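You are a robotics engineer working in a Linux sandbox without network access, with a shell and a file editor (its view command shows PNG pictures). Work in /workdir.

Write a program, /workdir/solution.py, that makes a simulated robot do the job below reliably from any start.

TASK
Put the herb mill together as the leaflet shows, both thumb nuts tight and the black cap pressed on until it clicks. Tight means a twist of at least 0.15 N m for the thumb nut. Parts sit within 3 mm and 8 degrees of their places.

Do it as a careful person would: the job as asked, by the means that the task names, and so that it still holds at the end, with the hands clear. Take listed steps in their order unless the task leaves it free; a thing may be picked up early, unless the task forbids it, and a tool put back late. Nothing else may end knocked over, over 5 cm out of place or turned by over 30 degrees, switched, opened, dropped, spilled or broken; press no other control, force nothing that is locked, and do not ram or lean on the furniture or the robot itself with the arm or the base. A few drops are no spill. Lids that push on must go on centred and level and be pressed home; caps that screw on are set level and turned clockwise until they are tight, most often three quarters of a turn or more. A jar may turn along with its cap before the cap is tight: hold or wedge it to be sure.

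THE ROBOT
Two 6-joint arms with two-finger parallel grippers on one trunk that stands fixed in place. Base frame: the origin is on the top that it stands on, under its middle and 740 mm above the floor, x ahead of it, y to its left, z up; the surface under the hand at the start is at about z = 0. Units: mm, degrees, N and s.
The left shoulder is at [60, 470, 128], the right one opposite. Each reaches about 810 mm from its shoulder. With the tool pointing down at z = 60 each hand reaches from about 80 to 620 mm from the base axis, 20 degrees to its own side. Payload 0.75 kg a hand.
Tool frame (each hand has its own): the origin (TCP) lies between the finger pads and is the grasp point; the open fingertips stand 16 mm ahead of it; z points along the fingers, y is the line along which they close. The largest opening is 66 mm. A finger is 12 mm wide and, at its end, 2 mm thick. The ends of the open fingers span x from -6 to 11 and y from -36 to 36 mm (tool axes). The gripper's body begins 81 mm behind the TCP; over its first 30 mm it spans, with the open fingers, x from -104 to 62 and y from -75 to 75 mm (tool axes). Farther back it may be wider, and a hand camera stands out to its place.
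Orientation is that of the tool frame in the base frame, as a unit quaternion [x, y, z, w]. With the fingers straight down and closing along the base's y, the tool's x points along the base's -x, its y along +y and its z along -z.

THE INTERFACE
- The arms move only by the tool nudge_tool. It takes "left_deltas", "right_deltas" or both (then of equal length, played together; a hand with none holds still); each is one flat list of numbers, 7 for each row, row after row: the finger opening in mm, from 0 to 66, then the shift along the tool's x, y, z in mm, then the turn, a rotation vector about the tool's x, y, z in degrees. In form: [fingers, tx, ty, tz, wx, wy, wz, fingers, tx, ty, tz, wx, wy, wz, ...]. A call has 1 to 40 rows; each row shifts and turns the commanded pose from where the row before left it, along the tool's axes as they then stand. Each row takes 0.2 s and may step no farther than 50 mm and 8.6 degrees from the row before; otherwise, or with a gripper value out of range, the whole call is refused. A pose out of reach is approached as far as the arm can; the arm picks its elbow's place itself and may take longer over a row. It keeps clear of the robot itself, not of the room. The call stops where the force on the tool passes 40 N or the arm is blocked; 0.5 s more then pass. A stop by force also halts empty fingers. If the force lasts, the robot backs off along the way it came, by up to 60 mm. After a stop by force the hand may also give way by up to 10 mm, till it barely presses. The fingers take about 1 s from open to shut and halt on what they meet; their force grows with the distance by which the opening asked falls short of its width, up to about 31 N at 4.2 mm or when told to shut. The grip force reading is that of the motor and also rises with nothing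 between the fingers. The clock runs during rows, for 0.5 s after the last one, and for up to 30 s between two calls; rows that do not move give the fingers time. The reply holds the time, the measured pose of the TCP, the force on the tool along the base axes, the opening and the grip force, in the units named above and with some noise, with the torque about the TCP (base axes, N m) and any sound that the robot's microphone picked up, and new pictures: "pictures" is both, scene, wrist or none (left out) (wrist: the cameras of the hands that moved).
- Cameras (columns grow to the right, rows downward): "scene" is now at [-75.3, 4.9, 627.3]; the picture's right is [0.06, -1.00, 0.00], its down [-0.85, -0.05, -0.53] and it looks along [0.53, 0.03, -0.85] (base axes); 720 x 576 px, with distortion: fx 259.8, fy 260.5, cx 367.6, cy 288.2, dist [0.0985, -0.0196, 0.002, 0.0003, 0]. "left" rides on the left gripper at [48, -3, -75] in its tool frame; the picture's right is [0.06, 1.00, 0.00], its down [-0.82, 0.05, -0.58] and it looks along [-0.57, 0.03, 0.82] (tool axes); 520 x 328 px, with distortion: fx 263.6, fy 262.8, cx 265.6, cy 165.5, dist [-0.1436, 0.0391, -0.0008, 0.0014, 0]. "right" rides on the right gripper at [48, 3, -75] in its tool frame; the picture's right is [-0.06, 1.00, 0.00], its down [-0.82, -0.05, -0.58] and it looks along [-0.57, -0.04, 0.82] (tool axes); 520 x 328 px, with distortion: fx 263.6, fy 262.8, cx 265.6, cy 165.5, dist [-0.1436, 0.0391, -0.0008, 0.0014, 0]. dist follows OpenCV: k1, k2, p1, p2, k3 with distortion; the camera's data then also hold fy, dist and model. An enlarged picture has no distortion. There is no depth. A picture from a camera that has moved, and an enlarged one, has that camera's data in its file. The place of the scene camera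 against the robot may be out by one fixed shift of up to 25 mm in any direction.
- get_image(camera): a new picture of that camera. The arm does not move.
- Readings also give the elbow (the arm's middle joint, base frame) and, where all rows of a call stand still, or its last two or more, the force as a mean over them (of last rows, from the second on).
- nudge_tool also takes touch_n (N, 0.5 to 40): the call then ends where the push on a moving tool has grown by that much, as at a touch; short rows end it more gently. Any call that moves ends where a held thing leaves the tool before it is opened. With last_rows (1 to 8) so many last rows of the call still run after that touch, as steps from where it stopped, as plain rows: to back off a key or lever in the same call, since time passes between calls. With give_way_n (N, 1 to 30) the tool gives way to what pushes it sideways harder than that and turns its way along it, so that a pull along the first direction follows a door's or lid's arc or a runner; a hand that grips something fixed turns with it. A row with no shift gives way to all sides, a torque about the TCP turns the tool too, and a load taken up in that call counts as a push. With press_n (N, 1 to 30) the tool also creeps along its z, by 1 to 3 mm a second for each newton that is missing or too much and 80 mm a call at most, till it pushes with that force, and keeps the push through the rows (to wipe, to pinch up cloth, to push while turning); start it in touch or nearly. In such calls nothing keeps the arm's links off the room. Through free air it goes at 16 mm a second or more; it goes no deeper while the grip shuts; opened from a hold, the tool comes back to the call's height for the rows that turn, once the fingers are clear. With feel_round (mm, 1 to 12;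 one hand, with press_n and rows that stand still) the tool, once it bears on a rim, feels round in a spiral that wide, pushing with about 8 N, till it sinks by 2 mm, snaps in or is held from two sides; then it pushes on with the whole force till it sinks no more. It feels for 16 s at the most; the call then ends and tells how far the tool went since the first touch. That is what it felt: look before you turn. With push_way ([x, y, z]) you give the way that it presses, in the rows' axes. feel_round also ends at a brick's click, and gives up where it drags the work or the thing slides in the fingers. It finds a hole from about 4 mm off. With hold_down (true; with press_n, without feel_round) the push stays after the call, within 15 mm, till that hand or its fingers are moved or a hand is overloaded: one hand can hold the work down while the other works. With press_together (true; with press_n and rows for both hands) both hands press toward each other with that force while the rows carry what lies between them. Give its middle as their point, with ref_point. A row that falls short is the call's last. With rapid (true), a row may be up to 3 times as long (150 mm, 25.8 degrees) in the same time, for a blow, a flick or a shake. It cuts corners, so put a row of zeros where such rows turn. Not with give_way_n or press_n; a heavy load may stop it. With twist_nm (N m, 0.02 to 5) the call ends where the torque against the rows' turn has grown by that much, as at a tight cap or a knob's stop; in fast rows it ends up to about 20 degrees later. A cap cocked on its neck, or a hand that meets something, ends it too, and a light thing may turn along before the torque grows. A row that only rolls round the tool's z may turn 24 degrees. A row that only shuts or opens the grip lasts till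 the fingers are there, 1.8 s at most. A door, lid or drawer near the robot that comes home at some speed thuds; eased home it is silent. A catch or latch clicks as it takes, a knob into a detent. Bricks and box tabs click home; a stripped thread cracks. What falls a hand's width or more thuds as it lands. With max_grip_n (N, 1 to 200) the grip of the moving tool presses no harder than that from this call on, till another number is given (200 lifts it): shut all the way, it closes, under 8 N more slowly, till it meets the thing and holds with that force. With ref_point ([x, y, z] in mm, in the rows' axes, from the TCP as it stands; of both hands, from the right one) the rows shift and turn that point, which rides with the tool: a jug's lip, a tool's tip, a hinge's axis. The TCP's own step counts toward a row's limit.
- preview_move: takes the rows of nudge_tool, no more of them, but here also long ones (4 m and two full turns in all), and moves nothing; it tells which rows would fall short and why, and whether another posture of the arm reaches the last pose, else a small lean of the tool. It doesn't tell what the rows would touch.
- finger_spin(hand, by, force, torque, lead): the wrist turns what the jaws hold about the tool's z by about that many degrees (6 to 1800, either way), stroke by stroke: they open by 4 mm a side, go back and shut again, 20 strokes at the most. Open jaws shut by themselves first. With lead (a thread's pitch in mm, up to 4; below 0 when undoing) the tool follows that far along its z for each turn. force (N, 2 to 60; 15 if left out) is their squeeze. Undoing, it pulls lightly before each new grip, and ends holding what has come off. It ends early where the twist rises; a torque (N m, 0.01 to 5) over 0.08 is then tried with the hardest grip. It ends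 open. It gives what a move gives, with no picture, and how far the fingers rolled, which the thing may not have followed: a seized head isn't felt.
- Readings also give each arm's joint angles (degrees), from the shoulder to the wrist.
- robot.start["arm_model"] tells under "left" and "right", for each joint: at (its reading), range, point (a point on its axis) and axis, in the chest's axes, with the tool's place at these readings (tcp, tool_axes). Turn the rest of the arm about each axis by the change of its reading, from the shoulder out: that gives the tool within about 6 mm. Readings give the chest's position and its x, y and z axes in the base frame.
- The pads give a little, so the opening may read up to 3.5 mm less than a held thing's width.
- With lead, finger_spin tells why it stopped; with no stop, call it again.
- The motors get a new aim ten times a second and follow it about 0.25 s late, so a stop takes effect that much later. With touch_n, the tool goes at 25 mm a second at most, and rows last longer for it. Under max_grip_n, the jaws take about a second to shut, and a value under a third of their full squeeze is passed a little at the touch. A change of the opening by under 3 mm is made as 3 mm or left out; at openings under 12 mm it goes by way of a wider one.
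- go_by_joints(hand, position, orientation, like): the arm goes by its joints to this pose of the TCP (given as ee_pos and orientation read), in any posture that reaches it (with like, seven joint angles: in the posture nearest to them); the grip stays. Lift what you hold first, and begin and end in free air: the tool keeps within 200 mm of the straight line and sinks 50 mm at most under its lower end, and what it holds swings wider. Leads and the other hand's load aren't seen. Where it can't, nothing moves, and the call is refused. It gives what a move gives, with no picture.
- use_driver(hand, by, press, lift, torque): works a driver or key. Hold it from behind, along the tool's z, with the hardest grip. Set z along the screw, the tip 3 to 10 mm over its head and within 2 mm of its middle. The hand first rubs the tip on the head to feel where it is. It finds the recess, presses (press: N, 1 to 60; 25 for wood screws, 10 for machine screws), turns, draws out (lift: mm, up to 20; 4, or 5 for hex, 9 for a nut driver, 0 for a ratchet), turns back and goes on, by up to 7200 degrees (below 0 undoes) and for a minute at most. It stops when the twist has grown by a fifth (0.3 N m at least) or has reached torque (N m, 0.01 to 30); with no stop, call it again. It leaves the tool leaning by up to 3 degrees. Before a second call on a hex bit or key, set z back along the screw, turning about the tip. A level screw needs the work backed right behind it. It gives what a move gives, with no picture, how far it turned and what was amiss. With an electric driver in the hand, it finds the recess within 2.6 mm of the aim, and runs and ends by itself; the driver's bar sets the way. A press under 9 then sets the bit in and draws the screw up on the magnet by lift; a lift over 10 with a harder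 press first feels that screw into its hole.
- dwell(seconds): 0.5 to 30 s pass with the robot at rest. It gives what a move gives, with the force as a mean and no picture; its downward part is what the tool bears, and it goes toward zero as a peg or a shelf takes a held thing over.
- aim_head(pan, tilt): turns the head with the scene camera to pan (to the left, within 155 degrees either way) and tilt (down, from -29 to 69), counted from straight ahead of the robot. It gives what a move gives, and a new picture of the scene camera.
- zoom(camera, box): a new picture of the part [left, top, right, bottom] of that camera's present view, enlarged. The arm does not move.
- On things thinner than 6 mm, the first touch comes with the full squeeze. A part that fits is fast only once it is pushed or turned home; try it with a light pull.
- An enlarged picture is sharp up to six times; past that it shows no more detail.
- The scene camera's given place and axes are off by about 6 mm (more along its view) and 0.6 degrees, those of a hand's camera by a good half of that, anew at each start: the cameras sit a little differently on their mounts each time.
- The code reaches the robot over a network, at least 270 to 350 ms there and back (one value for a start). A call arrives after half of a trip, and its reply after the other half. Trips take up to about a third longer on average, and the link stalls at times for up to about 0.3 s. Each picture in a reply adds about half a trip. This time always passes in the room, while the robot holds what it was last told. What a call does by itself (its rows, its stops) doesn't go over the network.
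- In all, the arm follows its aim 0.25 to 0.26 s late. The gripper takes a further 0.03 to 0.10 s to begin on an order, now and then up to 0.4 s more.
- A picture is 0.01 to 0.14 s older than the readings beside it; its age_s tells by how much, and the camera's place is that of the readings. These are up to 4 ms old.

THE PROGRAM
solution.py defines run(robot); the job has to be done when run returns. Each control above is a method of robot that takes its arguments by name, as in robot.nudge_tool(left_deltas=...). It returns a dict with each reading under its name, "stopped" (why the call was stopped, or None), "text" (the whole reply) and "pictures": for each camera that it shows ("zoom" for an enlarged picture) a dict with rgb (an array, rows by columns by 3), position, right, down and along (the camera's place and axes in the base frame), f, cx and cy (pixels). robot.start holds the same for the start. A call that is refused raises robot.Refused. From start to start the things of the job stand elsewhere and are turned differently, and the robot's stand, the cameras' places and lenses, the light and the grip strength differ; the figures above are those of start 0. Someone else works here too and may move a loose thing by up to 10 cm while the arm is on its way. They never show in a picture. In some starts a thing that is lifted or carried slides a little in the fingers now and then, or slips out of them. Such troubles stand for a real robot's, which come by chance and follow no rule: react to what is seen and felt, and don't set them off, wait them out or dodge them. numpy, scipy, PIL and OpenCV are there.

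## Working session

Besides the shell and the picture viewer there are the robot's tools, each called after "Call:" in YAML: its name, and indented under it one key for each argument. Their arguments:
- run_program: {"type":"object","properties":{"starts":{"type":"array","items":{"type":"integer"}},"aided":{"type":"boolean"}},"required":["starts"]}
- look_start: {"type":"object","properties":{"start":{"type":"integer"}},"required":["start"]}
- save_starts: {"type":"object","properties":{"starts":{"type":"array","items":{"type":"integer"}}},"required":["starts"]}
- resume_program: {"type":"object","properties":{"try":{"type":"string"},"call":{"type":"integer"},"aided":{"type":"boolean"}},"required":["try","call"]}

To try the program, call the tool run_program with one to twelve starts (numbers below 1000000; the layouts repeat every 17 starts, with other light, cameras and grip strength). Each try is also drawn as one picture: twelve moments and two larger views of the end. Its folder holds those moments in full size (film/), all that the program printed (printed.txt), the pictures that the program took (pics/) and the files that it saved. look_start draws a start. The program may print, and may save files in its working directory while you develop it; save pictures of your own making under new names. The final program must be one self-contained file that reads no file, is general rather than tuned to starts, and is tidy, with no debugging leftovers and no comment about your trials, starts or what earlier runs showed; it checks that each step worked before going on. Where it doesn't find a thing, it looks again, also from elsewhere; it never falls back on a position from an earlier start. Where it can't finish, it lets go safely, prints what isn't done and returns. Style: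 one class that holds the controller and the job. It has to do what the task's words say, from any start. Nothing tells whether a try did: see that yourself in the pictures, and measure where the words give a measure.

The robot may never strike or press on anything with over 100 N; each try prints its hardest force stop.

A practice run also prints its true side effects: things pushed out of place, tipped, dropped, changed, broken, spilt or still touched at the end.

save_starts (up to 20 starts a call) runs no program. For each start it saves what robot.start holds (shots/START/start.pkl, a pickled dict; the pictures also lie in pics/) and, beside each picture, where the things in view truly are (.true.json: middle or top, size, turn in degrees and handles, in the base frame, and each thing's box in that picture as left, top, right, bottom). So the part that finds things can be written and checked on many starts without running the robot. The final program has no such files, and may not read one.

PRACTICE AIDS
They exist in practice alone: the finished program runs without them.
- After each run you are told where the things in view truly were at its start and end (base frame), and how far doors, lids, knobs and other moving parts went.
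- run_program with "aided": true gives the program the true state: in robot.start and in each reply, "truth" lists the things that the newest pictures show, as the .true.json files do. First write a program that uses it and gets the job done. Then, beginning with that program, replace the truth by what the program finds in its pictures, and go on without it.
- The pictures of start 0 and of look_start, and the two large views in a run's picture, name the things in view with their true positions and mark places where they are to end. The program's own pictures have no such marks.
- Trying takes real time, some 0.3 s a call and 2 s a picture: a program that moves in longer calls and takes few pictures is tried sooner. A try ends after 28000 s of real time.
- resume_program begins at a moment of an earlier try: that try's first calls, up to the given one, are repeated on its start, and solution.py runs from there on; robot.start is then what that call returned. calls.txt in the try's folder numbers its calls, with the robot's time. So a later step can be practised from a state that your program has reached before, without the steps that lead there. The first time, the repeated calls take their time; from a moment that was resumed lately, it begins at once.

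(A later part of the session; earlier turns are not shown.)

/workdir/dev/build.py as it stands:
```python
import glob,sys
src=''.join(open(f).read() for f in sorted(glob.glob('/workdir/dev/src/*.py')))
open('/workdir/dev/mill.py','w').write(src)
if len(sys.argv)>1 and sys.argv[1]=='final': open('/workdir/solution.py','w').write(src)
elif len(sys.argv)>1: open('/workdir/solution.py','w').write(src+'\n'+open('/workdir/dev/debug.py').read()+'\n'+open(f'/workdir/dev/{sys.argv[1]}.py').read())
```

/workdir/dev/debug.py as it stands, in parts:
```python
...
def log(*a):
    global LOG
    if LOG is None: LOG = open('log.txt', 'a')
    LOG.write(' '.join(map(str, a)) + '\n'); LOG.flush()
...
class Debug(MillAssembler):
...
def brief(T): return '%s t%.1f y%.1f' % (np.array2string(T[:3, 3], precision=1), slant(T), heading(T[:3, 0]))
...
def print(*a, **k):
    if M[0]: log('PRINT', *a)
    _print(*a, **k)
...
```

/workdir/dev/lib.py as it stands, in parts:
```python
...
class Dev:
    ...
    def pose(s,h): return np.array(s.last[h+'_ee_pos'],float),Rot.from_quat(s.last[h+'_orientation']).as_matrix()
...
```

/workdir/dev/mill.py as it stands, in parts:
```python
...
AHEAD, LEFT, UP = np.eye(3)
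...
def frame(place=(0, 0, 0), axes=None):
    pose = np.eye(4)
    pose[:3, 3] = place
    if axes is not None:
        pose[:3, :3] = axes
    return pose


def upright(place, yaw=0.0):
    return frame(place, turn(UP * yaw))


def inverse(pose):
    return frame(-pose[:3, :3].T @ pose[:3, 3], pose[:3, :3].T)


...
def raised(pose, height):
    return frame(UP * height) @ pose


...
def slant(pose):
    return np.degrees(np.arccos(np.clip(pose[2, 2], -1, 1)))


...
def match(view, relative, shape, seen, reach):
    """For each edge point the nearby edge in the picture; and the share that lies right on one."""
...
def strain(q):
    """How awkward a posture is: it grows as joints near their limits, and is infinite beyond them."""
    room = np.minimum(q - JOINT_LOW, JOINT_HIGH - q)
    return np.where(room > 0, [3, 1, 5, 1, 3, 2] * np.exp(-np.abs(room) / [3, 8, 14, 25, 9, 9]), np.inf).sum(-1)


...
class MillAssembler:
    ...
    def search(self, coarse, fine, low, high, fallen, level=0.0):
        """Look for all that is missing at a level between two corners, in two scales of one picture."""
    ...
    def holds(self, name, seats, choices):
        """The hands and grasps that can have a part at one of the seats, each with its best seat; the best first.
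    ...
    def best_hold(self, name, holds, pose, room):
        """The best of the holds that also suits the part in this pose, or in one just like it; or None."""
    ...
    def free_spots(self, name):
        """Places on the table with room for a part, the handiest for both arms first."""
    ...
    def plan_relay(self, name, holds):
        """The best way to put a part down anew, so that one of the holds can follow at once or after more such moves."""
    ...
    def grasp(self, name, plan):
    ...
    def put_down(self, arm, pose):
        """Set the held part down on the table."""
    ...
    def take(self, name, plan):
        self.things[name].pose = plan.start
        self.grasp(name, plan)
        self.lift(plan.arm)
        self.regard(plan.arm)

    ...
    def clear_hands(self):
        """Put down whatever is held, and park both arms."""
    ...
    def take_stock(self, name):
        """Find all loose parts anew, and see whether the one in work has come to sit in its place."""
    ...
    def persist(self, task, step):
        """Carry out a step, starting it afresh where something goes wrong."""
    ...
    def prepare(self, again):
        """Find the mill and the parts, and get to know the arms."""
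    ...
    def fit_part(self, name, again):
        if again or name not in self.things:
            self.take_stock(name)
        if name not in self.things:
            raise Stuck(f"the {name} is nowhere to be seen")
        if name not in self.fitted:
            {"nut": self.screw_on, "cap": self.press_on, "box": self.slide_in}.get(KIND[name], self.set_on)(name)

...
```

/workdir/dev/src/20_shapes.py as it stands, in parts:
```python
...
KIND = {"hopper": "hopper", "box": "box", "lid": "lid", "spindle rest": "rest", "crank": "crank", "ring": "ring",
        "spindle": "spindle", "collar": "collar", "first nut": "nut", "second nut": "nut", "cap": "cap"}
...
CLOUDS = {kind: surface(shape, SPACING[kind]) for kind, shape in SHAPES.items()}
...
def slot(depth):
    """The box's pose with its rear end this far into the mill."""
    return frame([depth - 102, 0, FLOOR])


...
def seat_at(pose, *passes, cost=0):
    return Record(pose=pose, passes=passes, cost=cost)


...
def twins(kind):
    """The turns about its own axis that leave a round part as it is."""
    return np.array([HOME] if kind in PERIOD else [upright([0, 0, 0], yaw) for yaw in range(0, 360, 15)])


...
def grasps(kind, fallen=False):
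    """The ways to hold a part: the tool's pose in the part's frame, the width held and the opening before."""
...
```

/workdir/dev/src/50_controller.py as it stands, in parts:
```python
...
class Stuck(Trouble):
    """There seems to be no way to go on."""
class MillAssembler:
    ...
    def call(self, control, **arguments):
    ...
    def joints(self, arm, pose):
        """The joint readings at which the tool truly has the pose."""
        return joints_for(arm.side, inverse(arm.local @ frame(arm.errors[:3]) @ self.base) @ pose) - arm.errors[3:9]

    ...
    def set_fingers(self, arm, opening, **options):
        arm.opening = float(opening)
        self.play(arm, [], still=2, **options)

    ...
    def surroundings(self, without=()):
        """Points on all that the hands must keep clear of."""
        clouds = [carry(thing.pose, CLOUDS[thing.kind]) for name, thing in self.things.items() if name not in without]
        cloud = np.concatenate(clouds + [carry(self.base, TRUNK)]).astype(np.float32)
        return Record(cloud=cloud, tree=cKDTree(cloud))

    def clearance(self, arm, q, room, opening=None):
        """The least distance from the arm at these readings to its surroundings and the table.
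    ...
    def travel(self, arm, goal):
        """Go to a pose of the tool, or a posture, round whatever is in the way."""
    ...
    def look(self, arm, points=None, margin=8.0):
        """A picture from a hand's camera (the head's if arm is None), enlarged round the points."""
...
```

```bash
cd /workdir/dev; cat > x13.py <<'E'
_print = lambda *a, **k: None
def drop(m,name,rng):
    kind=KIND[name]; spots=m.free_spots(name); room=m.surroundings([name])
    E=m.holds(name,[seat_at(m.things[name].pose@t) for t in twins(kind)],grasps(kind)); plan=m.best_hold(name,E,m.things[name].pose,room)
    m.take(name,plan); arm=plan.arm; room=m.surroundings()
    for _ in range(4000):
        spot=spots[rng.integers(min(len(spots),120))]
        R=Rotation.random(random_state=rng).as_matrix(); P=frame(axes=R); P[:3,3]=spot+UP*rng.uniform(60,110)-R@CLOUDS[kind].mean(0)
        q=m.joints(arm,P@inverse(arm.held.pose))
        if 45<slant(P)<125 and strain(q)<3 and m.clearance(arm,q,room)>20: break
    else: log('NO DROP POSE')
    m.travel(arm,q); op=arm.held.grasp.opening; arm.held=None; m.set_fingers(arm,op); m.call('dwell',seconds=3)
def recover(m,name,again):
    m.take_stock(name)
    if name not in m.things: raise Stuck('not seen')
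    log('LIES',name,brief(m.things[name].pose))
    k=KIND[name]
    seats=[seat_at(slot(depth), slot(-12), raised(slot(-12), 30), cost=150 / depth) for depth in (16, 24, 36, 48)] if k=='box' else m.seats(name)
    ch=[g for g in grasps(k) if k!='nut' or slant(g.pose)>179]
    room=m.surroundings([name]); E=m.holds(name,seats,ch) or m.holds(name,[seat_at(upright(s,y)) for s in m.free_spots(name)[:10] for y in range(0,360,30)],ch)
    for _ in range(5):
        if slant(m.things[name].pose)<10 and k!='spindle': return
        plan=m.best_hold(name,E,m.things[name].pose,m.surroundings([name]))
        if plan: return m.fit_part(name,False) if k=='spindle' else None
        plan=m.plan_relay(name,E); m.take(name,plan); m.put_down(plan.arm,plan.seat.pose); log('NOW',name,brief(m.things[name].pose))
    raise Stuck('five relays')
def run(robot):
    m=Debug(robot); m.prepare(False); m.ready=True; rng=np.random.default_rng(int(abs(robot.start['left_ee_pos'][0]*10+robot.start['right_ee_pos'][1]*1000)))
    names=['spindle','first nut','cap']+list(rng.permutation(['ring','lid','crank','hopper','box','collar'])[:3])
    for name in map(str,names):
        t0=time.process_time(); n0=m.n
        try:
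            for _ in range(3):
                try: drop(m,name,rng); break
                except Trouble as t:
                    log('drop trouble',t); m.take_stock(name)
                    if slant(m.things[name].pose)>20: break
            m.persist('recover '+name,partial(recover,m,name)); log('RESULT ok',name,m.n-n0,'calls, cpu %.0f'%(time.process_time()-t0))
        except Trouble: log('RESULT FAILED',name,m.n-n0,'calls, cpu %.0f'%(time.process_time()-t0))
        except Exception: log('RESULT EXC',name,traceback.format_exc())
        try: m.clear_hands(); m.look(None); m.truth(name)
        except Exception: log(traceback.format_exc())
E
python3 build.py x13; rm -rf src_052; cp -r src src_052
```

```text
(no output)
```

Call:
run_program:
  starts: [0,1,2,4,5,9,10,12]
  aided: true

```text
start 0: the program ran to its end; ended at 1979 s after 621 calls; force stops 0; side effects: none; picture: runs/052_start0/film.png
truly, at the start (base frame, mm): mill box middle [183.0, 183.0, 19.0], turned 138.0 degrees; burr spindle middle [199.0, 79.0, 58.0], turned 59.0 degrees; burr ring middle [225.0, -64.0, 10.0], turned 167.0 degrees; mill hopper middle [428.0, 297.0, 24.0], turned 131.0 degrees; hopper lid middle [269.0, 396.0, 8.0], turned 68.0 degrees; setting collar middle [192.0, -374.0, 5.0], turned 9.0 degrees; crank handle middle [208.0, -218.0, 17.0], turned 106.0 degrees; thumb nut middle [453.0, -339.0, 7.0], turned -11.0 degrees; thumb nut middle [442.0, -225.0, 7.0], turned -4.0 degrees; spindle cap middle [443.0, -42.0, 8.0], turned 48.0 degrees; spindle rest middle [420.0, -130.0, 11.0], turned -90.0 degrees; leaflet middle [627.0, 25.0, 133.0], turned -91.0 degrees
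truly, at the end (base frame, mm): mill box middle [215.0, 282.0, 19.0], turned 114.0 degrees; burr spindle middle [350.0, 30.0, 111.0], turned 135.0 degrees; burr ring middle [290.0, -199.0, 23.0], turned -150.0 degrees; mill hopper middle [428.0, 297.0, 24.0], turned 131.0 degrees; hopper lid middle [269.0, 396.0, 8.0], turned 68.0 degrees; setting collar middle [187.0, 22.0, 5.0], turned 136.0 degrees; crank handle middle [208.0, -218.0, 17.0], turned 106.0 degrees; thumb nut middle [270.0, -122.0, 7.0], turned 3.0 degrees; thumb nut middle [442.0, -225.0, 7.0], turned -4.0 degrees; spindle cap middle [125.0, -7.0, 9.0], turned -120.0 degrees

start 1: the program ran to its end; ended at 1467 s after 457 calls; force stops 0; side effects: none; picture: runs/052_start1/film.png
truly, at the start (base frame, mm): mill box middle [135.0, 283.0, 19.0], turned -82.0 degrees; burr spindle middle [440.0, -6.0, 58.0], turned -59.0 degrees; burr ring middle [227.0, 189.0, 10.0], turned -55.0 degrees; mill hopper middle [385.0, 460.0, 24.0], turned 76.0 degrees; hopper lid middle [215.0, 396.0, 8.0], turned 151.0 degrees; setting collar middle [226.0, 59.0, 5.0], turned -54.0 degrees; crank handle middle [455.0, 146.0, 17.0], turned 160.0 degrees; thumb nut middle [244.0, -325.0, 7.0], turned 44.0 degrees; thumb nut middle [498.0, -4.0, 7.0], turned 121.0 degrees; spindle cap middle [300.0, -346.0, 8.0], turned 53.0 degrees
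truly, at the end (base frame, mm): mill box middle [135.0, 283.0, 19.0], turned -82.0 degrees; burr spindle middle [460.0, -85.0, 10.0], turned -10.0 degrees; burr ring middle [256.0, 173.0, 10.0], turned 126.0 degrees; mill hopper middle [423.0, 371.0, 24.0], turned 157.0 degrees; hopper lid middle [215.0, 396.0, 8.0], turned 151.0 degrees; setting collar middle [112.0, -17.0, 5.0], turned 173.0 degrees; crank handle middle [455.0, 146.0, 17.0], turned 160.0 degrees; thumb nut middle [261.0, -36.0, 7.0], turned 178.0 degrees; thumb nut middle [498.0, -4.0, 7.0], turned 121.0 degrees; spindle cap middle [59.0, -49.0, 9.0], turned 20.0 degrees

start 2: the program ran to its end; ended at 1309 s after 402 calls; force stops 0; side effects: none; picture: runs/052_start2/film.png
truly, at the start (base frame, mm): mill box middle [350.0, 251.0, 19.0], turned -70.0 degrees; burr spindle middle [343.0, 167.0, 58.0], turned -142.0 degrees; burr ring middle [359.0, -283.0, 10.0], turned -108.0 degrees; mill hopper middle [559.0, 344.0, 24.0], turned 126.0 degrees; hopper lid middle [239.0, 402.0, 8.0], turned 176.0 degrees; setting collar middle [261.0, -264.0, 5.0], turned -103.0 degrees; crank handle middle [417.0, -465.0, 17.0], turned 43.0 degrees; thumb nut middle [403.0, -392.0, 7.0], turned -158.0 degrees; thumb nut middle [184.0, -57.0, 7.0], turned 16.0 degrees; spindle cap middle [226.0, -25.0, 8.0], turned -159.0 degrees; spindle rest middle [420.0, -130.0, 11.0], turned -90.0 degrees; leaflet middle [600.0, 7.0, 133.0], turned -80.0 degrees
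truly, at the end (base frame, mm): mill box middle [379.0, 185.0, 19.0], turned -30.0 degrees; burr spindle middle [301.0, 264.0, 10.0], turned 171.0 degrees; burr ring middle [359.0, -283.0, 10.0], turned -108.0 degrees; mill hopper middle [559.0, 344.0, 24.0], turned 126.0 degrees; hopper lid middle [432.0, 350.0, 8.0], turned -133.0 degrees; setting collar middle [222.0, -34.0, 17.0], turned 180.0 degrees; crank handle middle [417.0, -465.0, 17.0], turned 43.0 degrees; thumb nut middle [380.0, -121.0, 12.0], turned 100.0 degrees; thumb nut middle [184.0, -57.0, 7.0], turned 16.0 degrees; spindle cap middle [324.0, -295.0, 9.0], turned -167.0 degrees

start 4: the program ran to its end; ended at 1249 s after 413 calls; force stops 0; side effects: none; picture: runs/052_start4/film.png
truly, at the start (base frame, mm): mill box middle [222.0, 169.0, 19.0], turned -30.0 degrees; burr spindle middle [298.0, -148.0, 58.0], turned 79.0 degrees; burr ring middle [198.0, -279.0, 10.0], turned 58.0 degrees; mill hopper middle [387.0, 413.0, 24.0], turned 125.0 degrees; hopper lid middle [404.0, 228.0, 8.0], turned -173.0 degrees; setting collar middle [159.0, 22.0, 5.0], turned 126.0 degrees; crank handle middle [452.0, -32.0, 17.0], turned 51.0 degrees; thumb nut middle [403.0, -260.0, 7.0], turned -144.0 degrees; thumb nut middle [373.0, -383.0, 7.0], turned 112.0 degrees; spindle cap middle [333.0, 134.0, 8.0], turned 157.0 degrees; spindle rest middle [420.0, -130.0, 11.0], turned -90.0 degrees; leaflet middle [639.0, 30.0, 133.0], turned -90.0 degrees
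truly, at the end (base frame, mm): mill box middle [476.0, 262.0, 21.0], turned 141.0 degrees; burr spindle middle [350.0, 30.0, 111.0], turned -141.0 degrees; burr ring middle [198.0, -279.0, 10.0], turned 58.0 degrees; mill hopper middle [387.0, 413.0, 24.0], turned 125.0 degrees; hopper lid middle [402.0, 228.0, 8.0], turned -173.0 degrees; setting collar middle [317.0, 226.0, 5.0], turned 23.0 degrees; crank handle middle [515.0, -359.0, 17.0], turned 180.0 degrees; thumb nut middle [395.0, -211.0, 7.0], turned 165.0 degrees; thumb nut middle [373.0, -383.0, 7.0], turned 112.0 degrees; spindle cap middle [248.0, -190.0, 9.0], turned -1.0 degrees

start 5: the program ran to its end; ended at 718 s after 265 calls; force stops 0; side effects: none; picture: runs/052_start5/film.png
truly, at the start (base frame, mm): mill box middle [196.0, 236.0, 19.0], turned 134.0 degrees; burr spindle middle [426.0, 35.0, 58.0], turned -169.0 degrees; burr ring middle [168.0, 91.0, 10.0], turned -112.0 degrees; mill hopper middle [396.0, 284.0, 24.0], turned -107.0 degrees; hopper lid middle [206.0, 411.0, 8.0], turned 126.0 degrees; setting collar middle [114.0, -185.0, 5.0], turned 154.0 degrees; crank handle middle [113.0, -3.0, 17.0], turned 180.0 degrees; thumb nut middle [335.0, -252.0, 7.0], turned 58.0 degrees; thumb nut middle [161.0, -132.0, 7.0], turned 86.0 degrees; spindle cap middle [341.0, -348.0, 8.0], turned 32.0 degrees
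truly, at the end (base frame, mm): mill box middle [190.0, 236.0, 19.0], turned 135.0 degrees; burr spindle middle [300.0, 80.0, 111.0], turned -54.0 degrees; burr ring middle [260.0, 230.0, 10.0], turned 85.0 degrees; mill hopper middle [396.0, 284.0, 24.0], turned -107.0 degrees; hopper lid middle [259.0, 420.0, 8.0], turned -91.0 degrees; setting collar middle [430.0, 70.0, 5.0], turned 67.0 degrees; crank handle middle [113.0, -3.0, 17.0], turned 180.0 degrees; thumb nut middle [337.0, -190.0, 7.0], turned 175.0 degrees; thumb nut middle [161.0, -132.0, 7.0], turned 86.0 degrees; spindle cap middle [271.0, -225.0, 9.0], turned -150.0 degrees

start 9: the program ran to its end; ended at 1137 s after 340 calls; force stops 0; side effects: none; picture: runs/052_start9/film.png
truly, at the start (base frame, mm): mill box middle [182.0, 72.0, 19.0], turned 136.0 degrees; burr spindle middle [481.0, 117.0, 58.0], turned -7.0 degrees; burr ring middle [343.0, -88.0, 10.0], turned -11.0 degrees; mill hopper middle [428.0, 240.0, 24.0], turned 67.0 degrees; hopper lid middle [282.0, 430.0, 8.0], turned 67.0 degrees; setting collar middle [302.0, -156.0, 5.0], turned -150.0 degrees; crank handle middle [377.0, -223.0, 17.0], turned 105.0 degrees; thumb nut middle [533.0, -254.0, 7.0], turned -128.0 degrees; thumb nut middle [248.0, -91.0, 7.0], turned -111.0 degrees; spindle cap middle [446.0, -295.0, 8.0], turned -7.0 degrees; spindle rest middle [420.0, -130.0, 11.0], turned -90.0 degrees; leaflet middle [639.0, 30.0, 133.0], turned -90.0 degrees
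truly, at the end (base frame, mm): mill box middle [182.0, 72.0, 19.0], turned 136.0 degrees; burr spindle middle [350.0, 30.0, 111.0], turned -150.0 degrees; burr ring middle [343.0, -88.0, 10.0], turned -11.0 degrees; mill hopper middle [392.0, 376.0, 33.0], turned -24.0 degrees; hopper lid middle [214.0, 215.0, 8.0], turned -76.0 degrees; setting collar middle [270.0, 146.0, 5.0], turned -137.0 degrees; crank handle middle [377.0, -223.0, 17.0], turned 105.0 degrees; thumb nut middle [454.0, -222.0, 7.0], turned 149.0 degrees; thumb nut middle [248.0, -91.0, 7.0], turned -111.0 degrees; spindle cap middle [366.0, -157.0, 9.0], turned -75.0 degrees

start 10: the program ran to its end; ended at 851 s after 278 calls; force stops 0; side effects: none; picture: runs/052_start10/film.png
truly, at the start (base frame, mm): mill box middle [162.0, 315.0, 19.0], turned -33.0 degrees; burr spindle middle [446.0, 7.0, 58.0], turned -74.0 degrees; burr ring middle [205.0, 115.0, 10.0], turned -15.0 degrees; mill hopper middle [341.0, 388.0, 24.0], turned 47.0 degrees; hopper lid middle [328.0, 244.0, 8.0], turned 47.0 degrees; setting collar middle [346.0, -62.0, 5.0], turned -18.0 degrees; crank handle middle [225.0, -139.0, 17.0], turned -118.0 degrees; thumb nut middle [249.0, -294.0, 7.0], turned -107.0 degrees; thumb nut middle [228.0, -25.0, 7.0], turned 22.0 degrees; spindle cap middle [306.0, -291.0, 8.0], turned 102.0 degrees; leaflet middle [616.0, 100.0, 133.0], turned -84.0 degrees
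truly, at the end (base frame, mm): mill box middle [162.0, 315.0, 19.0], turned -33.0 degrees; burr spindle middle [395.0, 160.0, 10.0], turned 71.0 degrees; burr ring middle [101.0, 190.0, 10.0], turned 0.0 degrees; mill hopper middle [341.0, 388.0, 24.0], turned 47.0 degrees; hopper lid middle [328.0, 244.0, 8.0], turned 47.0 degrees; setting collar middle [197.0, -340.0, 5.0], turned 92.0 degrees; crank handle middle [284.0, -149.0, 17.0], turned -91.0 degrees; thumb nut middle [379.0, -187.0, 7.0], turned 91.0 degrees; thumb nut middle [228.0, -25.0, 7.0], turned 22.0 degrees; spindle cap middle [254.0, -249.0, 9.0], turned 0.0 degrees

start 12: the program ran to its end; ended at 5448 s after 1449 calls; force stops 0; side effects: none; picture: runs/052_start12/film.png
truly, at the start (base frame, mm): mill box middle [247.0, 172.0, 19.0], turned 167.0 degrees; burr spindle middle [150.0, -238.0, 58.0], turned -150.0 degrees; burr ring middle [326.0, -143.0, 10.0], turned -108.0 degrees; mill hopper middle [338.0, 348.0, 24.0], turned 85.0 degrees; hopper lid middle [138.0, 301.0, 8.0], turned 103.0 degrees; setting collar middle [193.0, -57.0, 5.0], turned 152.0 degrees; crank handle middle [226.0, 23.0, 17.0], turned 154.0 degrees; thumb nut middle [247.0, -255.0, 7.0], turned 170.0 degrees; thumb nut middle [292.0, -375.0, 7.0], turned -70.0 degrees; spindle cap middle [305.0, -439.0, 8.0], turned 95.0 degrees; spindle rest middle [420.0, -130.0, 11.0], turned -90.0 degrees; leaflet middle [580.0, 144.0, 133.0], turned -103.0 degrees
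truly, at the end (base frame, mm): mill box middle [191.0, 178.0, 19.0], turned 4.0 degrees; burr spindle middle [351.0, 29.0, 113.0], turned -80.0 degrees; burr ring middle [326.0, -143.0, 10.0], turned -108.0 degrees; mill hopper middle [408.0, 374.0, 24.0], turned 64.0 degrees; hopper lid middle [138.0, 301.0, 8.0], turned 103.0 degrees; setting collar middle [193.0, -57.0, 5.0], turned 152.0 degrees; crank handle middle [160.0, -74.0, 10.0], turned -108.0 degrees; thumb nut middle [247.0, -255.0, 7.0], turned 170.0 degrees; thumb nut middle [301.0, -407.0, 7.0], turned 90.0 degrees; spindle cap middle [135.0, -238.0, 9.0], turned 145.0 degrees
```

```bash
cd /workdir/runs; for s in 0 1 2 4 5 9 10 12; do echo "== $s"; grep "RESULT\|LIES\|NOW\|PRINT\|truth\|drop trouble\|NO DROP" 052_start$s/log.txt | sed -e 's/PRINT Attempt/A/; s/to recover //; s/no hand can bring the .*/NOHAND/; s/   truth {/T/; s/failed: //' | cut -c1-110 | awk '/NOHAND/{printf "%s; ", "NOHAND"; next} /RESULT|LIES|NOW/{printf "%s; ", $0; next} /^T/{print $(NF-1), $NF; next} {printf "%s; ", $0}' | sed 's/  */ /g; s/ y-\?[0-9.]*;/;/g' | cut -c1-520; done
```

```text
== 0
LIES spindle [-74.8 239.5 16.6] t97.8; NOW spindle [-97.3 105.3 16.6] t97.1; RESULT ok spindle 95 calls, cpu 48; tilt 0'}
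LIES first nut [ -80.6 -151.9 0. ] t0.4; RESULT ok first nut 24 calls, cpu 15; tilt 0'}
drop trouble the cap is not where it was; LIES cap [ 39.9 -89.5 15. ] t177.8; NOW cap [-160.1 -163.5 15. ] t179.8; A 1 cap the cap does not show in the fingers.; LIES cap [ 5. 76.1 15. ] t179.8; A 2 cap the cap is not where it was.; LIES cap [-221.6 -39.7 8.8] t90.1; A 3 cap the cap is not where it was.; LIES cap [-228.5 -41.4 14.3] t136.5; A 4 cap the cap is not where it was.; LIES cap [ 7.1 -73. 14.3] t136.7; NOHAND; LIES cap [-223.8 -33.4 15. ] t179.9; A 6 cap the cap is not where it was.; LIES cap [ 3.6 -80.2 1
LIES ring [ 13. -395.4 20. ] t179.2; NOW ring [ -66.1 -221.1 23. ] t90.0; RESULT ok ring 42 calls, cpu 33; tilt 90'}
LIES collar [-161.1 -10.1 0. ] t2.1; RESULT ok collar 23 calls, cpu 13; tilt 0'}
LIES box [-136.3 252.1 0. ] t1.0; RESULT ok box 26 calls, cpu 51; tilt 0'}
== 1
LIES spindle [ 117.9 -108.7 16.6] t96.4; NOHAND; LIES spindle [ 117.6 -108.2 16.6] t96.4; NOHAND; LIES spindle [ 120.5 -107.6 16.6] t96.6; NOHAND; RESULT FAILED spindle 44 calls, cpu 142; tilt 97'}
drop trouble the first nut slipped out of the fingers; LIES first nut [ 109.8 -331.9 11.6] t90.2; NOW first nut [ -88.9 -118.9 0. ] t0.5; RESULT ok first nut 61 calls, cpu 39; tilt 0'}
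LIES cap [ -42.8 -214.5 15. ] t178.5; A 1 cap the cap does not show in the fingers.; LIES cap [-212.9 -89.9 8.8] t90.2; A 2 cap the cap is not where it was.; LIES cap [ 8.6 -72.6 14.3] t136.8; NOHAND; LIES cap [ 9. -72.7 14.3] t136.8; NOHAND; LIES cap [ -4.6 -11.3 82.1] t179.8; A 5 cap the cap is not where it was.; LIES cap [ -5. -11.4 82.1] t179.7; A 6 cap the cap is not where it was.; LIES cap [-6.6 10.4 82.1] t179.2; A 7 cap the cap is not where it was.; LIES cap [-288.4 -137.9 8.8] t89.7; NOHAND; RESULT FAILED 
drop trouble the ring slipped out of the fingers; LIES ring [-95.2 92. 0. ] t0.9; RESULT ok ring 44 calls, cpu 34; tilt 0'}
LIES hopper [ 71.5 291.7 0. ] t0.4; RESULT ok hopper 23 calls, cpu 62; tilt 0'}
LIES collar [-348. -68.4 16.3] t90.0; NOHAND; LIES collar [-348.3 -68.4 16.3] t90.0; NOHAND; LIES collar [-352.1 -67.7 16.3] t90.0; NOHAND; RESULT FAILED collar 32 calls, cpu 152; tilt 0'}
== 2
LIES spindle [-42.3 290.9 16.6] t97.3; NOHAND; LIES spindle [-42.8 291.2 16.6] t97.2; NOHAND; LIES spindle [-42.5 291.3 16.6] t97.2; NOHAND; RESULT FAILED spindle 43 calls, cpu 154; tilt 97'}
LIES first nut [ 166.3 -110.1 11.6] t88.7; A 1 first nut the first nut is not where it was.; LIES first nut [ 6.2 -87.9 5. ] t43.3; NOHAND; LIES first nut [ 5.8 -86.3 5. ] t44.7; NOHAND; LIES first nut [160.7 -79.6 11.6] t88.7; A 4 first nut the first nut is not where it was.; LIES first nut [142.2 24.2 11.6] t89.4; NOHAND; RESULT FAILED first nut 103 calls, cpu 187; tilt 90'}
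LIES cap [ 34.7 -144.1 8.8] t89.5; RESULT ok cap 39 calls, cpu 40; tilt 90'}
LIES box [-164.9 120.8 38. ] t179.3; NOW box [ 64.8 249.5 52.5] t89.9; NOW box [ 28.4 154.8 0. ] t0.4; RESULT ok box 61 calls, cpu 99; tilt 179'}
LIES lid [ 82.5 320.5 0. ] t0.2; RESULT ok lid 39 calls, cpu 33; tilt 0'}
LIES collar [-257.6 15.6 16.3] t90.0; NOW collar [-128.7 -61.3 16.3] t89.8; RESULT ok collar 55 calls, cpu 52; tilt 90'}
== 4
LIES spindle [-193.2 -150.3 16.6] t96.0; RESULT ok spindle 71 calls, cpu 38; tilt 0'}
LIES first nut [ -40.2 -325.9 14. ] t178.9; A 1 first nut the first nut is not where it was.; LIES first nut [ 17. -246.5 11.6] t90.3; NOW first nut [ 44.1 -243.4 0. ] t0.4; RESULT ok first nut 70 calls, cpu 58; tilt 0'}
drop trouble the cap is not where it was; LIES cap [ 75.2 115.1 15. ] t176.9; NOW cap [-103. -216.6 8.8] t90.1; RESULT ok cap 41 calls, cpu 35; tilt 90'}
LIES crank [ 245.3 -285.6 8.7] t73.3; NOW crank [ 195.9 -393.8 8.7] t74.6; NOW crank [ 194.4 -392.8 0. ] t0.6; RESULT ok crank 90 calls, cpu 110; tilt 0'}
LIES collar [-34.4 196.7 0. ] t2.8; RESULT ok collar 24 calls, cpu 13; tilt 180'}
LIES box [-226.7 17.1 38. ] t178.9; A 1 box the box is not where it was.; LIES box [126. 232.3 0. ] t2.4; RESULT ok box 54 calls, cpu 135; tilt 3'}
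== 5
LIES spindle [-110.1 -298.1 16.6] t97.2; RESULT ok spindle 51 calls, cpu 18; tilt 0'}
LIES first nut [ 37.9 -273.5 0. ] t1.4; RESULT ok first nut 24 calls, cpu 16; tilt 180'}
LIES cap [ 120.8 -181.8 15. ] t178.2; NOW cap [ 86.8 -238.2 15. ] t179.7; NOW cap [ -33.9 -298.6 8.8] t90.1; RESULT ok cap 54 calls, cpu 63; tilt 90'}
LIES lid [-39. 341.1 0. ] t0.6; RESULT ok lid 24 calls, cpu 7; tilt 0'}
LIES ring [-40.8 149.6 0. ] t1.1; RESULT ok ring 23 calls, cpu 16; tilt 0'}
LIES collar [132.2 -11.6 0. ] t1.4; RESULT ok collar 28 calls, cpu 14; tilt 0'}
== 9
LIES spindle [-116.8 222.2 16.6] t97.2; NOW spindle [-96.8 252.5 16.6] t97.0; RESULT ok spindle 60 calls, cpu 23; tilt 0'}
LIES first nut [ -36.2 -273.9 14. ] t178.4; NOW first nut [-134.4 -225.7 11.6] t90.2; NOW first nut [ 104. -256.3 0. ] t0.2; RESULT ok first nut 59 calls, cpu 40; tilt 0'}
LIES cap [ 19.5 -193.4 8.8] t89.3; NOHAND; LIES cap [ 19.9 -192.9 8.8] t89.3; NOHAND; LIES cap [ 19.6 -194. 8.8] t89.6; NOHAND; RESULT FAILED cap 56 calls, cpu 177; tilt 90'}
LIES collar [-79.4 116.6 0. ] t1.8; RESULT ok collar 23 calls, cpu 11; tilt 0'}
LIES lid [-135.3 186.4 0. ] t0.3; RESULT ok lid 24 calls, cpu 7; tilt 0'}
LIES hopper [185.3 60.3 27.3] t77.1; NOHAND; LIES hopper [185.3 53.5 27.3] t77.2; NOHAND; LIES hopper [185.4 49.3 27.3] t77.4; NOHAND; RESULT FAILED hopper 57 calls, cpu 413; tilt 77'}
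== 10
LIES spindle [100.2 62.3 16.6] t96.8; NOHAND; LIES spindle [100.8 63.2 16.6] t96.6; NOHAND; LIES spindle [101. 64. 16.6] t96.8; NOHAND; RESULT FAILED spindle 45 calls, cpu 171; tilt 97'}
LIES first nut [ 28.9 -269.4 0. ] t1.5; RESULT ok first nut 23 calls, cpu 17; tilt 180'}
LIES cap [ -69.3 -380.6 15. ] t178.9; NOW cap [ -98. -320.1 8.8] t90.3; RESULT ok cap 38 calls, cpu 23; tilt 90'}
LIES collar [-154.9 -421.6 0. ] t0.5; RESULT ok collar 24 calls, cpu 13; tilt 0'}
LIES ring [-249. 110.3 0. ] t0.3; RESULT ok ring 26 calls, cpu 14; tilt 0'}
LIES crank [-256.1 -113.3 8.7] t77.8; NOW crank [ 18.7 -379.4 8.7] t74.6; NOW crank [ -69.8 -199.1 0. ] t0.5; RESULT ok crank 56 calls, cpu 73; tilt 0'}
== 12
LIES spindle [ -85.4 -366.9 16.6] t97.6; NOW spindle [ 135.7 -288.7 16.6] t97.0; A 1 spindle the spindle does not sit in its place.; A 2 spindle not seen.; A 3 spindle not seen.; A 4 spindle not seen.; RESULT FAILED spindle 447 calls, cpu 298; tilt 20'}
RESULT EXC first nut Traceback (most recent call last):; tilt 0'}
LIES cap [ 7.1 70.5 14.3] t136.7; NOHAND; LIES cap [156.1 153.2 8.8] t91.2; NOHAND; LIES cap [141.1 86. 8.8] t90.7; NOHAND; RESULT FAILED cap 351 calls, cpu 500; tilt 90'}
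LIES crank [108. 24.4 8.7] t74.7; NOHAND; LIES crank [ 99.2 -17.5 8.7] t74.0; NOHAND; LIES crank [102.8 1.3 8.7] t74.7; NOHAND; RESULT FAILED crank 365 calls, cpu 1121; tilt 90'}
LIES box [-160.1 149.2 0. ] t0.3; RESULT ok box 128 calls, cpu 266; tilt 0'}
LIES hopper [ 59.6 345.5 0. ] t0.4; RESULT ok hopper 99 calls, cpu 221; tilt 0'}
```

```bash
cd /workdir/dev; cat > t38.py <<'E'
import glob,re
n=0
for f in sorted(glob.glob('/workdir/runs/04[1-6]*/log.txt')+glob.glob('/workdir/runs/05[12]*/log.txt')):
    L=open(f).readlines(); n+=sum(l.startswith('PLAN') for l in L)
    for i,l in enumerate(L):
        m=re.search(r'the (\w+ ?\w*) slipped out',l)
        if m:
            name=m.group(1); prev=[x for x in L[:i] if re.match(r' #\d+ (regard|settle|bring|descend|orient)',x)][-1]
            nxt=[x for x in L[i:i+40] if 'FOUND '+name in x or ('inspect '+name.split()[-1]) in x][:1]
            t=re.search(r'true (.*)',nxt[0]).group(1) if nxt and 'true' in nxt[0] else '?'
            print(f.split('/')[3],name,'after',prev.split()[1],'->',t)
print(n,'grasps')
E
python3 t38.py
```

```text
043_start0 hopper after settle -> ?
043_start0 second nut after regard -> [-128.  -41.    0.] t0 y-66
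043_start1 first nut after regard -> [ -77. -194.    0.] t180 y17
043_start12 crank after settle -> [-96. -18.   0.] t0 y156
043_start5 second nut after regard -> [-124. -159.    0.] t180 y-95
045_start0 box after regard -> [-231.   54.   -1.] t179 y68
046_start18 collar after settle -> [-123.  -19.    0.] t0 y-57
046_start19 first nut after settle -> [  0. -60.  86.] t0 y-14
046_start21 first nut after regard -> [  56. -398.    0.] t180 y-99
046_start23 ring after regard -> [-122.  -72.    0.] t0 y174
046_start30 hopper after regard -> [ 31. 183.   0.] t0 y-97
046_start30 second nut after regard -> [-112.  -85.    0.] t0 y163
051_start39 hopper after regard -> [120. 165.   0.] t0 y-99
051_start47 hopper after settle -> [ 61. 159.   0.] t0 y-103
051_start47 second nut after regard -> [ 0. 60. 82.] t0 y-151
052_start1 first nut after settle -> [-107. -405.    0.] t0 y44
052_start1 ring after settle -> [-123.  110.    0.] t0 y-56
499 grasps
```

```bash
cd /workdir/runs; grep -n "LIES cap" -A14 052_start1/log.txt | head -16 | cut -c1-190; grep -n "LIES cap" -A26 052_start0/log.txt | head -27 | tail -12 | cut -c1-190;  grep "FOUND" 052_start{0,1,2,12}/log.txt | cut -c1-150 | grep -v "spindle\|box\|ring\|lid" | awk '{print}' | head -50; grep -A8 "RESULT EXC" 052_start12/log.txt | cut -c1-150
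```

```text
76:LIES cap [ -42.8 -214.5   15. ] t178.5 y180.0
77-PLAN cap right cost 18.0 lean 132 to [  -0. -240.    9.] w 17.5 [array([  31.,   30.,  103.,   53.,   70., -129.]), array([ 65.,  28., 104., -46.,  65., -53.])]
78- #199 inspect cap q 0.89/1.00 [ -42.6 -216.3   15.2] t178.7 y-45.0 | true [ -44. -214.    0.] t180 y69
79- #201 inspect cap q 0.79/1.00 [ -42.8 -216.7   15. ] t179.3 y-45.0 | true [ -44. -214.    0.] t180 y69
80- #202 settle t590 tool [ -37.3 -223.3   18.8] F [0.3 0.1 2.4] Mz -0.03 w 31.9 lag [ 0.4 -0.5 -0.1  0.3  0.1  0. ]
81- #205 regard cap q 0.50/1.00 [ -45.  -218.5   39.3] t179.8 y-45.1 | true [ -46. -216.   25.] t179 y69
82- #205 regard cap q 0.55/1.00 [ -41.  -222.8   41.7] t173.9 y-45.1 | true [ -46. -216.   25.] t179 y69
83-PRINT Attempt 1 to recover cap failed: the cap does not show in the fingers.
84-=== checkpoint trouble205 call 205 clock 593.8 cpu 250
85- #209 regard cap q 0.40/0.98 [-211.1  -89.2   34.6] t89.5 y-42.3 | true [-220.  -82.   25.] t84 y-122
86- #209 regard cap q 0.69/0.97 [-211.5  -89.    33.4] t84.4 y-31.3 | true [-220.  -82.   25.] t84 y-122
87- #210 bring t613 [-209.8  -90.3    5.9] t89.9 y-76.1 F [-0.7 -3.6  0.7] Mz 0.07 w 16.7 lag [ 0.4 -0.4 -1.  -0.3 -0.   0.8]
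88- #212 let_go t617 tool [-185.7 -105.5   51.1] F [ 0.3  1.1 -2.9] Mz 0.00 w 31.9 lag [-0.3 -1.5 -1.2  0.1  0.4  0.3]
89- #213 inspect cap q 0.88/1.00 [-210.9  -91.4    6. ] t90.1 y142.3 | true [-219.  -84.   -3.] t90 y-120
90- #224 FOUND cap by hand q 0.98/1.00 [-212.9  -89.9    8.8] t90.2 y-53.1 | true [-219.  -84.   -3.] t90 y-120
--
92- #230 inspect cap q 0.64/1.00 [-162.  -163.9   14. ] t179.7 y-15.0 | true [-163. -161.    0.] t0 y140
93- #231 settle t630 tool [-154.4 -166.5   18.7] F [2.7 0.1 4.6] Mz 0.07 w 31.2 lag [ 0.3 -0.2  0.2  0.6 -0.3 -0.4]
94- #234 regard cap q 0.45/1.00 [-160.1 -164.3   39.9] t178.6 y-15.0 | true [-163. -161.   24.] t0 y140
95- #234 regard cap q 0.32/1.00 [-157.6 -165.    42.5] t171.7 y-15.1 | true [-163. -161.   24.] t0 y140
96-PRINT Attempt 1 to recover cap failed: the cap does not show in the fingers.
97-=== checkpoint trouble234 call 234 clock 634.6 cpu 157
98- #238 regard cap q 0.44/1.00 [-217.2  -42.    32.1] t90.4 y-179.6 | true [-223.  -37.   20.] t91 y-122
99- #238 regard cap q 0.44/1.00 [-217.3  -42.    31.7] t94.6 y152.8 | true [-223.  -37.   20.] t91 y-122
100- #239 bring t655 [-218.9  -42.9    7.7] t90.0 y-146.1 F [1.5 0.4 3.2] Mz 0.01 w 17.2 lag [ 0.3 -0.2  0.1  0.5 -0.2 -0.4]
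101- #241 let_go t659 tool [-191.1  -59.3   48.4] F [-1.1 -0.6 -3.1] Mz 0.00 w 30.8 lag [-0.2 -1.8 -0.5  0.4 -0.2  0.1]
102- #242 inspect cap q 0.57/1.00 [-219.1  -42.3    7.7] t90.0 y130.1 | true [-225.  -37.   -3.] t90 y-120
103- #250 FOUND cap by head q 0.98/1.00 [-231.4  -33.3    8.8] t90.0 y-28.8 | true [-225.  -37.   -3.] t90 y-120
052_start0/log.txt: #181 FOUND first nut by head q 0.90/1.00 [ -80.4 -151.9    0. ] t0.0 y0.0 | true [ -80. -152.    0.] t0 y3
052_start0/log.txt: #184 FOUND first nut by hand q 0.93/1.00 [ -80.6 -151.9    0. ] t0.4 y-0.0 | true [ -80. -152.    0.] t0 y3
052_start0/log.txt: #197 FOUND cap by head q 0.92/0.81 [ 39.5 -88.    0. ] t0.0 y0.0 | true [ 40. -88.   0.] t0 y77
052_start0/log.txt: #200 FOUND cap by hand q 0.90/1.00 [ 40.3 -89.   15. ] t178.0 y180.0 | true [ 40. -88.   0.] t0 y77
052_start0/log.txt: #210 FOUND cap by hand q 0.92/1.00 [ 39.9 -89.5  15. ] t177.8 y180.0 | true [ 40. -88.   0.] t0 y77
052_start0/log.txt: #250 FOUND cap by head q 0.98/1.00 [-231.4  -33.3    8.8] t90.0 y-28.8 | true [-225.  -37.   -3.] t90 y-120
052_start0/log.txt: #268 FOUND cap by hand q 0.82/1.00 [ 5.  76.1 15. ] t179.8 y-180.0 | true [-225.  -37.   -3.] t90 y-120
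052_start0/log.txt: #279 FOUND cap by head q 0.99/1.00 [-231.4  -33.4    8.8] t90.0 y-28.7 | true [-225.  -37.   -3.] t90 y-120
052_start0/log.txt: #312 FOUND cap by hand q 0.93/1.00 [-221.6  -39.7    8.8] t90.1 y-17.0 | true [-225.  -37.   -3.] t90 y-120
052_start0/log.txt: #325 FOUND cap by head q 0.99/1.00 [-231.4  -33.4    8.8] t90.0 y-28.7 | true [-225.  -37.   -3.] t90 y-120
052_start0/log.txt: #366 FOUND cap by hand q 0.84/1.00 [-228.5  -41.4   14.3] t136.5 y-144.4 | true [-225.  -37.   -3.] t90 y-120
052_start0/log.txt: #385 FOUND cap by hand q 0.83/1.00 [  7.1 -73.   14.3] t136.7 y92.3 | true [-225.  -37.   -3.] t90 y-120
052_start0/log.txt: #429 FOUND cap by hand q 0.90/0.51 [-223.8  -33.4   15. ] t179.9 y180.0 | true [-225.  -37.   -3.] t90 y-120
052_start0/log.txt: #486 FOUND cap by hand q 0.87/1.00 [  3.6 -80.2  14.3] t136.5 y-93.6 | true [-225.  -37.   -3.] t90 y-120
052_start0/log.txt: #519 FOUND cap by hand q 0.85/1.00 [ 8.5 67.2 14.3] t137.0 y-84.9 | true [-225.  -37.   -3.] t90 y-120
052_start0/log.txt: #588 FOUND collar by head q 0.85/1.00 [-162.6   -7.8    0. ] t0.0 y-0.0 | true [-163.   -8.    0.] t0 y136
052_start0/log.txt: #591 FOUND collar by hand q 0.89/1.00 [-161.1  -10.1    0. ] t2.1 y0.0 | true [-163.   -8.    0.] t0 y136
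052_start1/log.txt: #128 FOUND first nut by head q 0.98/1.00 [-107.8 -404.5    0. ] t0.0 y0.0 | true [-107. -405.    0.] t0 y44
052_start1/log.txt: #131 FOUND first nut by hand q 0.96/1.00 [-105.5 -405.8    0. ] t0.5 y0.0 | true [-107. -405.    0.] t0 y44
052_start1/log.txt: #151 FOUND first nut by head q 0.89/1.00 [ 107.1 -330.9   11.6] t90.0 y-108.7 | true [ 110. -324.   -4.] t90 y165
052_start1/log.txt: #154 FOUND first nut by hand q 0.93/1.00 [ 109.8 -331.9   11.6] t90.2 y-67.6 | true [ 110. -324.   -4.] t90 y165
052_start1/log.txt: #193 FOUND cap by head q 0.99/1.00 [ -44.5 -213.8   15. ] t180.0 y-180.0 | true [ -44. -214.    0.] t180 y69
052_start1/log.txt: #196 FOUND cap by hand q 0.98/1.00 [ -42.8 -214.5   15. ] t178.5 y180.0 | true [ -44. -214.    0.] t180 y69
052_start1/log.txt: #224 FOUND cap by hand q 0.98/1.00 [-212.9  -89.9    8.8] t90.2 y-53.1 | true [-219.  -84.   -3.] t90 y-120
052_start1/log.txt: #239 FOUND cap by hand q 0.84/1.00 [  8.6 -72.6  14.3] t136.8 y88.0 | true [-291. -129.   -3.] t90 y20
052_start1/log.txt: #250 FOUND cap by hand q 0.82/1.00 [  9.  -72.7  14.3] t136.8 y88.2 | true [-291. -129.   -3.] t90 y20
052_start1/log.txt: #268 FOUND cap by hand q 0.92/1.00 [ -4.6 -11.3  82.1] t179.8 y180.0 | true [-291. -129.   -3.] t90 y20
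052_start1/log.txt: #287 FOUND cap by hand q 0.91/1.00 [ -5.  -11.4  82.1] t179.7 y180.0 | true [-291. -129.   -3.] t90 y20
052_start1/log.txt: #310 FOUND cap by hand q 0.88/1.00 [-6.6 10.4 82.1] t179.2 y-180.0 | true [-291. -129.   -3.] t90 y20
052_start1/log.txt: #351 FOUND cap by hand q 0.98/1.00 [-288.4 -137.9    8.8] t89.7 y110.3 | true [-291. -129.   -3.] t90 y20
052_start1/log.txt: #419 FOUND hopper by head q 0.85/1.00 [ 72.  290.5   0. ] t0.0 y156.9 | true [ 73. 291.   0.] t0 y157
052_start1/log.txt: #422 FOUND hopper by hand q 0.84/1.00 [ 71.5 291.7   0. ] t0.4 y156.7 | true [ 73. 291.   0.] t0 y157
052_start1/log.txt: #444 FOUND collar by head q 0.84/1.00 [-348.   -68.4   16.3] t90.0 y79.5 | true [-238.  -97.    0.] t0 y173
052_start2/log.txt: #124 FOUND first nut by hand q 0.85/0.84 [ 166.3 -110.1   11.6] t88.7 y7.7 | true [  30. -151.   -3.] t90 y100
052_start2/log.txt: #139 FOUND first nut by hand q 0.82/1.00 [  6.2 -87.9   5. ] t43.3 y84.6 | true [  30. -151.   -3.] t90 y100
052_start2/log.txt: #154 FOUND first nut by hand q 0.83/1.00 [  5.8 -86.3   5. ] t44.7 y78.2 | true [  30. -151.   -3.] t90 y100
052_start2/log.txt: #175 FOUND first nut by hand q 0.85/0.82 [160.7 -79.6  11.6] t88.7 y7.1 | true [  30. -151.   -3.] t90 y100
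052_start2/log.txt: #196 FOUND first nut by hand q 0.87/0.78 [142.2  24.2  11.6] t89.4 y11.6 | true [  30. -151.   -3.] t90 y100
052_start2/log.txt: #218 FOUND cap by head q 0.85/1.00 [ -27.7 -329.2    8.8] t90.0 y-87.6 | true [ -26. -325.    0.] t90 y-167
052_start2/log.txt: #226 FOUND cap by hand q 0.89/0.75 [  34.7 -144.1    8.8] t89.5 y-163.9 | true [ -26. -325.    0.] t90 y-167
052_start2/log.txt: #237 FOUND first nut by hand q 0.86/0.79 [142.1  24.2  11.6] t89.4 y11.3 | true [  30. -151.   -3.] t90 y100
052_start2/log.txt: #268 FOUND first nut by hand q 0.84/0.52 [-99.1  57.1  11.6] t89.8 y55.1 | true [-166.  -87.    0.] t0 y16
052_start2/log.txt: #342 FOUND first nut by hand q 0.83/0.84 [ 166.4 -110.1   11.6] t88.7 y7.8 | true [  30. -151.   -3.] t90 y100
052_start2/log.txt: #365 FOUND collar by head q 0.88/1.00 [-258.    14.    16.3] t90.0 y61.2 | true [-261.   10.   -6.] t90 y-29
052_start2/log.txt: #368 FOUND collar by hand q 0.89/1.00 [-257.6   15.6   16.3] t90.0 y-176.5 | true [-261.   10.   -6.] t90 y-29
052_start2/log.txt: #383 FOUND first nut by hand q 0.82/0.81 [144.8   8.6  11.6] t89.5 y7.0 | true [  30. -151.   -3.] t90 y100
052_start12/log.txt: #73 FOUND first nut by hand q 0.91/1.00 [  6.7 -84.4   5. ] t43.4 y90.5 | true [-103. -285.    0.] t0 y170
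052_start12/log.txt: #540 FOUND cap by hand q 0.82/0.94 [ 7.1 70.5 14.3] t136.7 y-87.8 | true [-215. -268.   -2.] t90 y145
052_start12/log.txt: #657 FOUND cap by hand q 0.83/0.55 [156.1 153.2   8.8] t91.2 y-11.4 | true [-215. -268.   -2.] t90 y145
052_start12/log.txt: #767 FOUND cap by hand q 0.85/0.54 [141.1  86.    8.8] t90.7 y-11.8 | true [-215. -268.   -2.] t90 y145
RESULT EXC first nut Traceback (most recent call last):
  File "solution.py", line 2224, in run
    try: drop(m,name,rng); break
         ~~~~^^^^^^^^^^^^
  File "solution.py", line 2195, in drop
    m.take(name,plan); arm=plan.arm; room=m.surroundings()
    ~~~~~~^^^^^^^^^^^
  File "solution.py", line 1568, in take
    self.things[name].pose = plan.start
```

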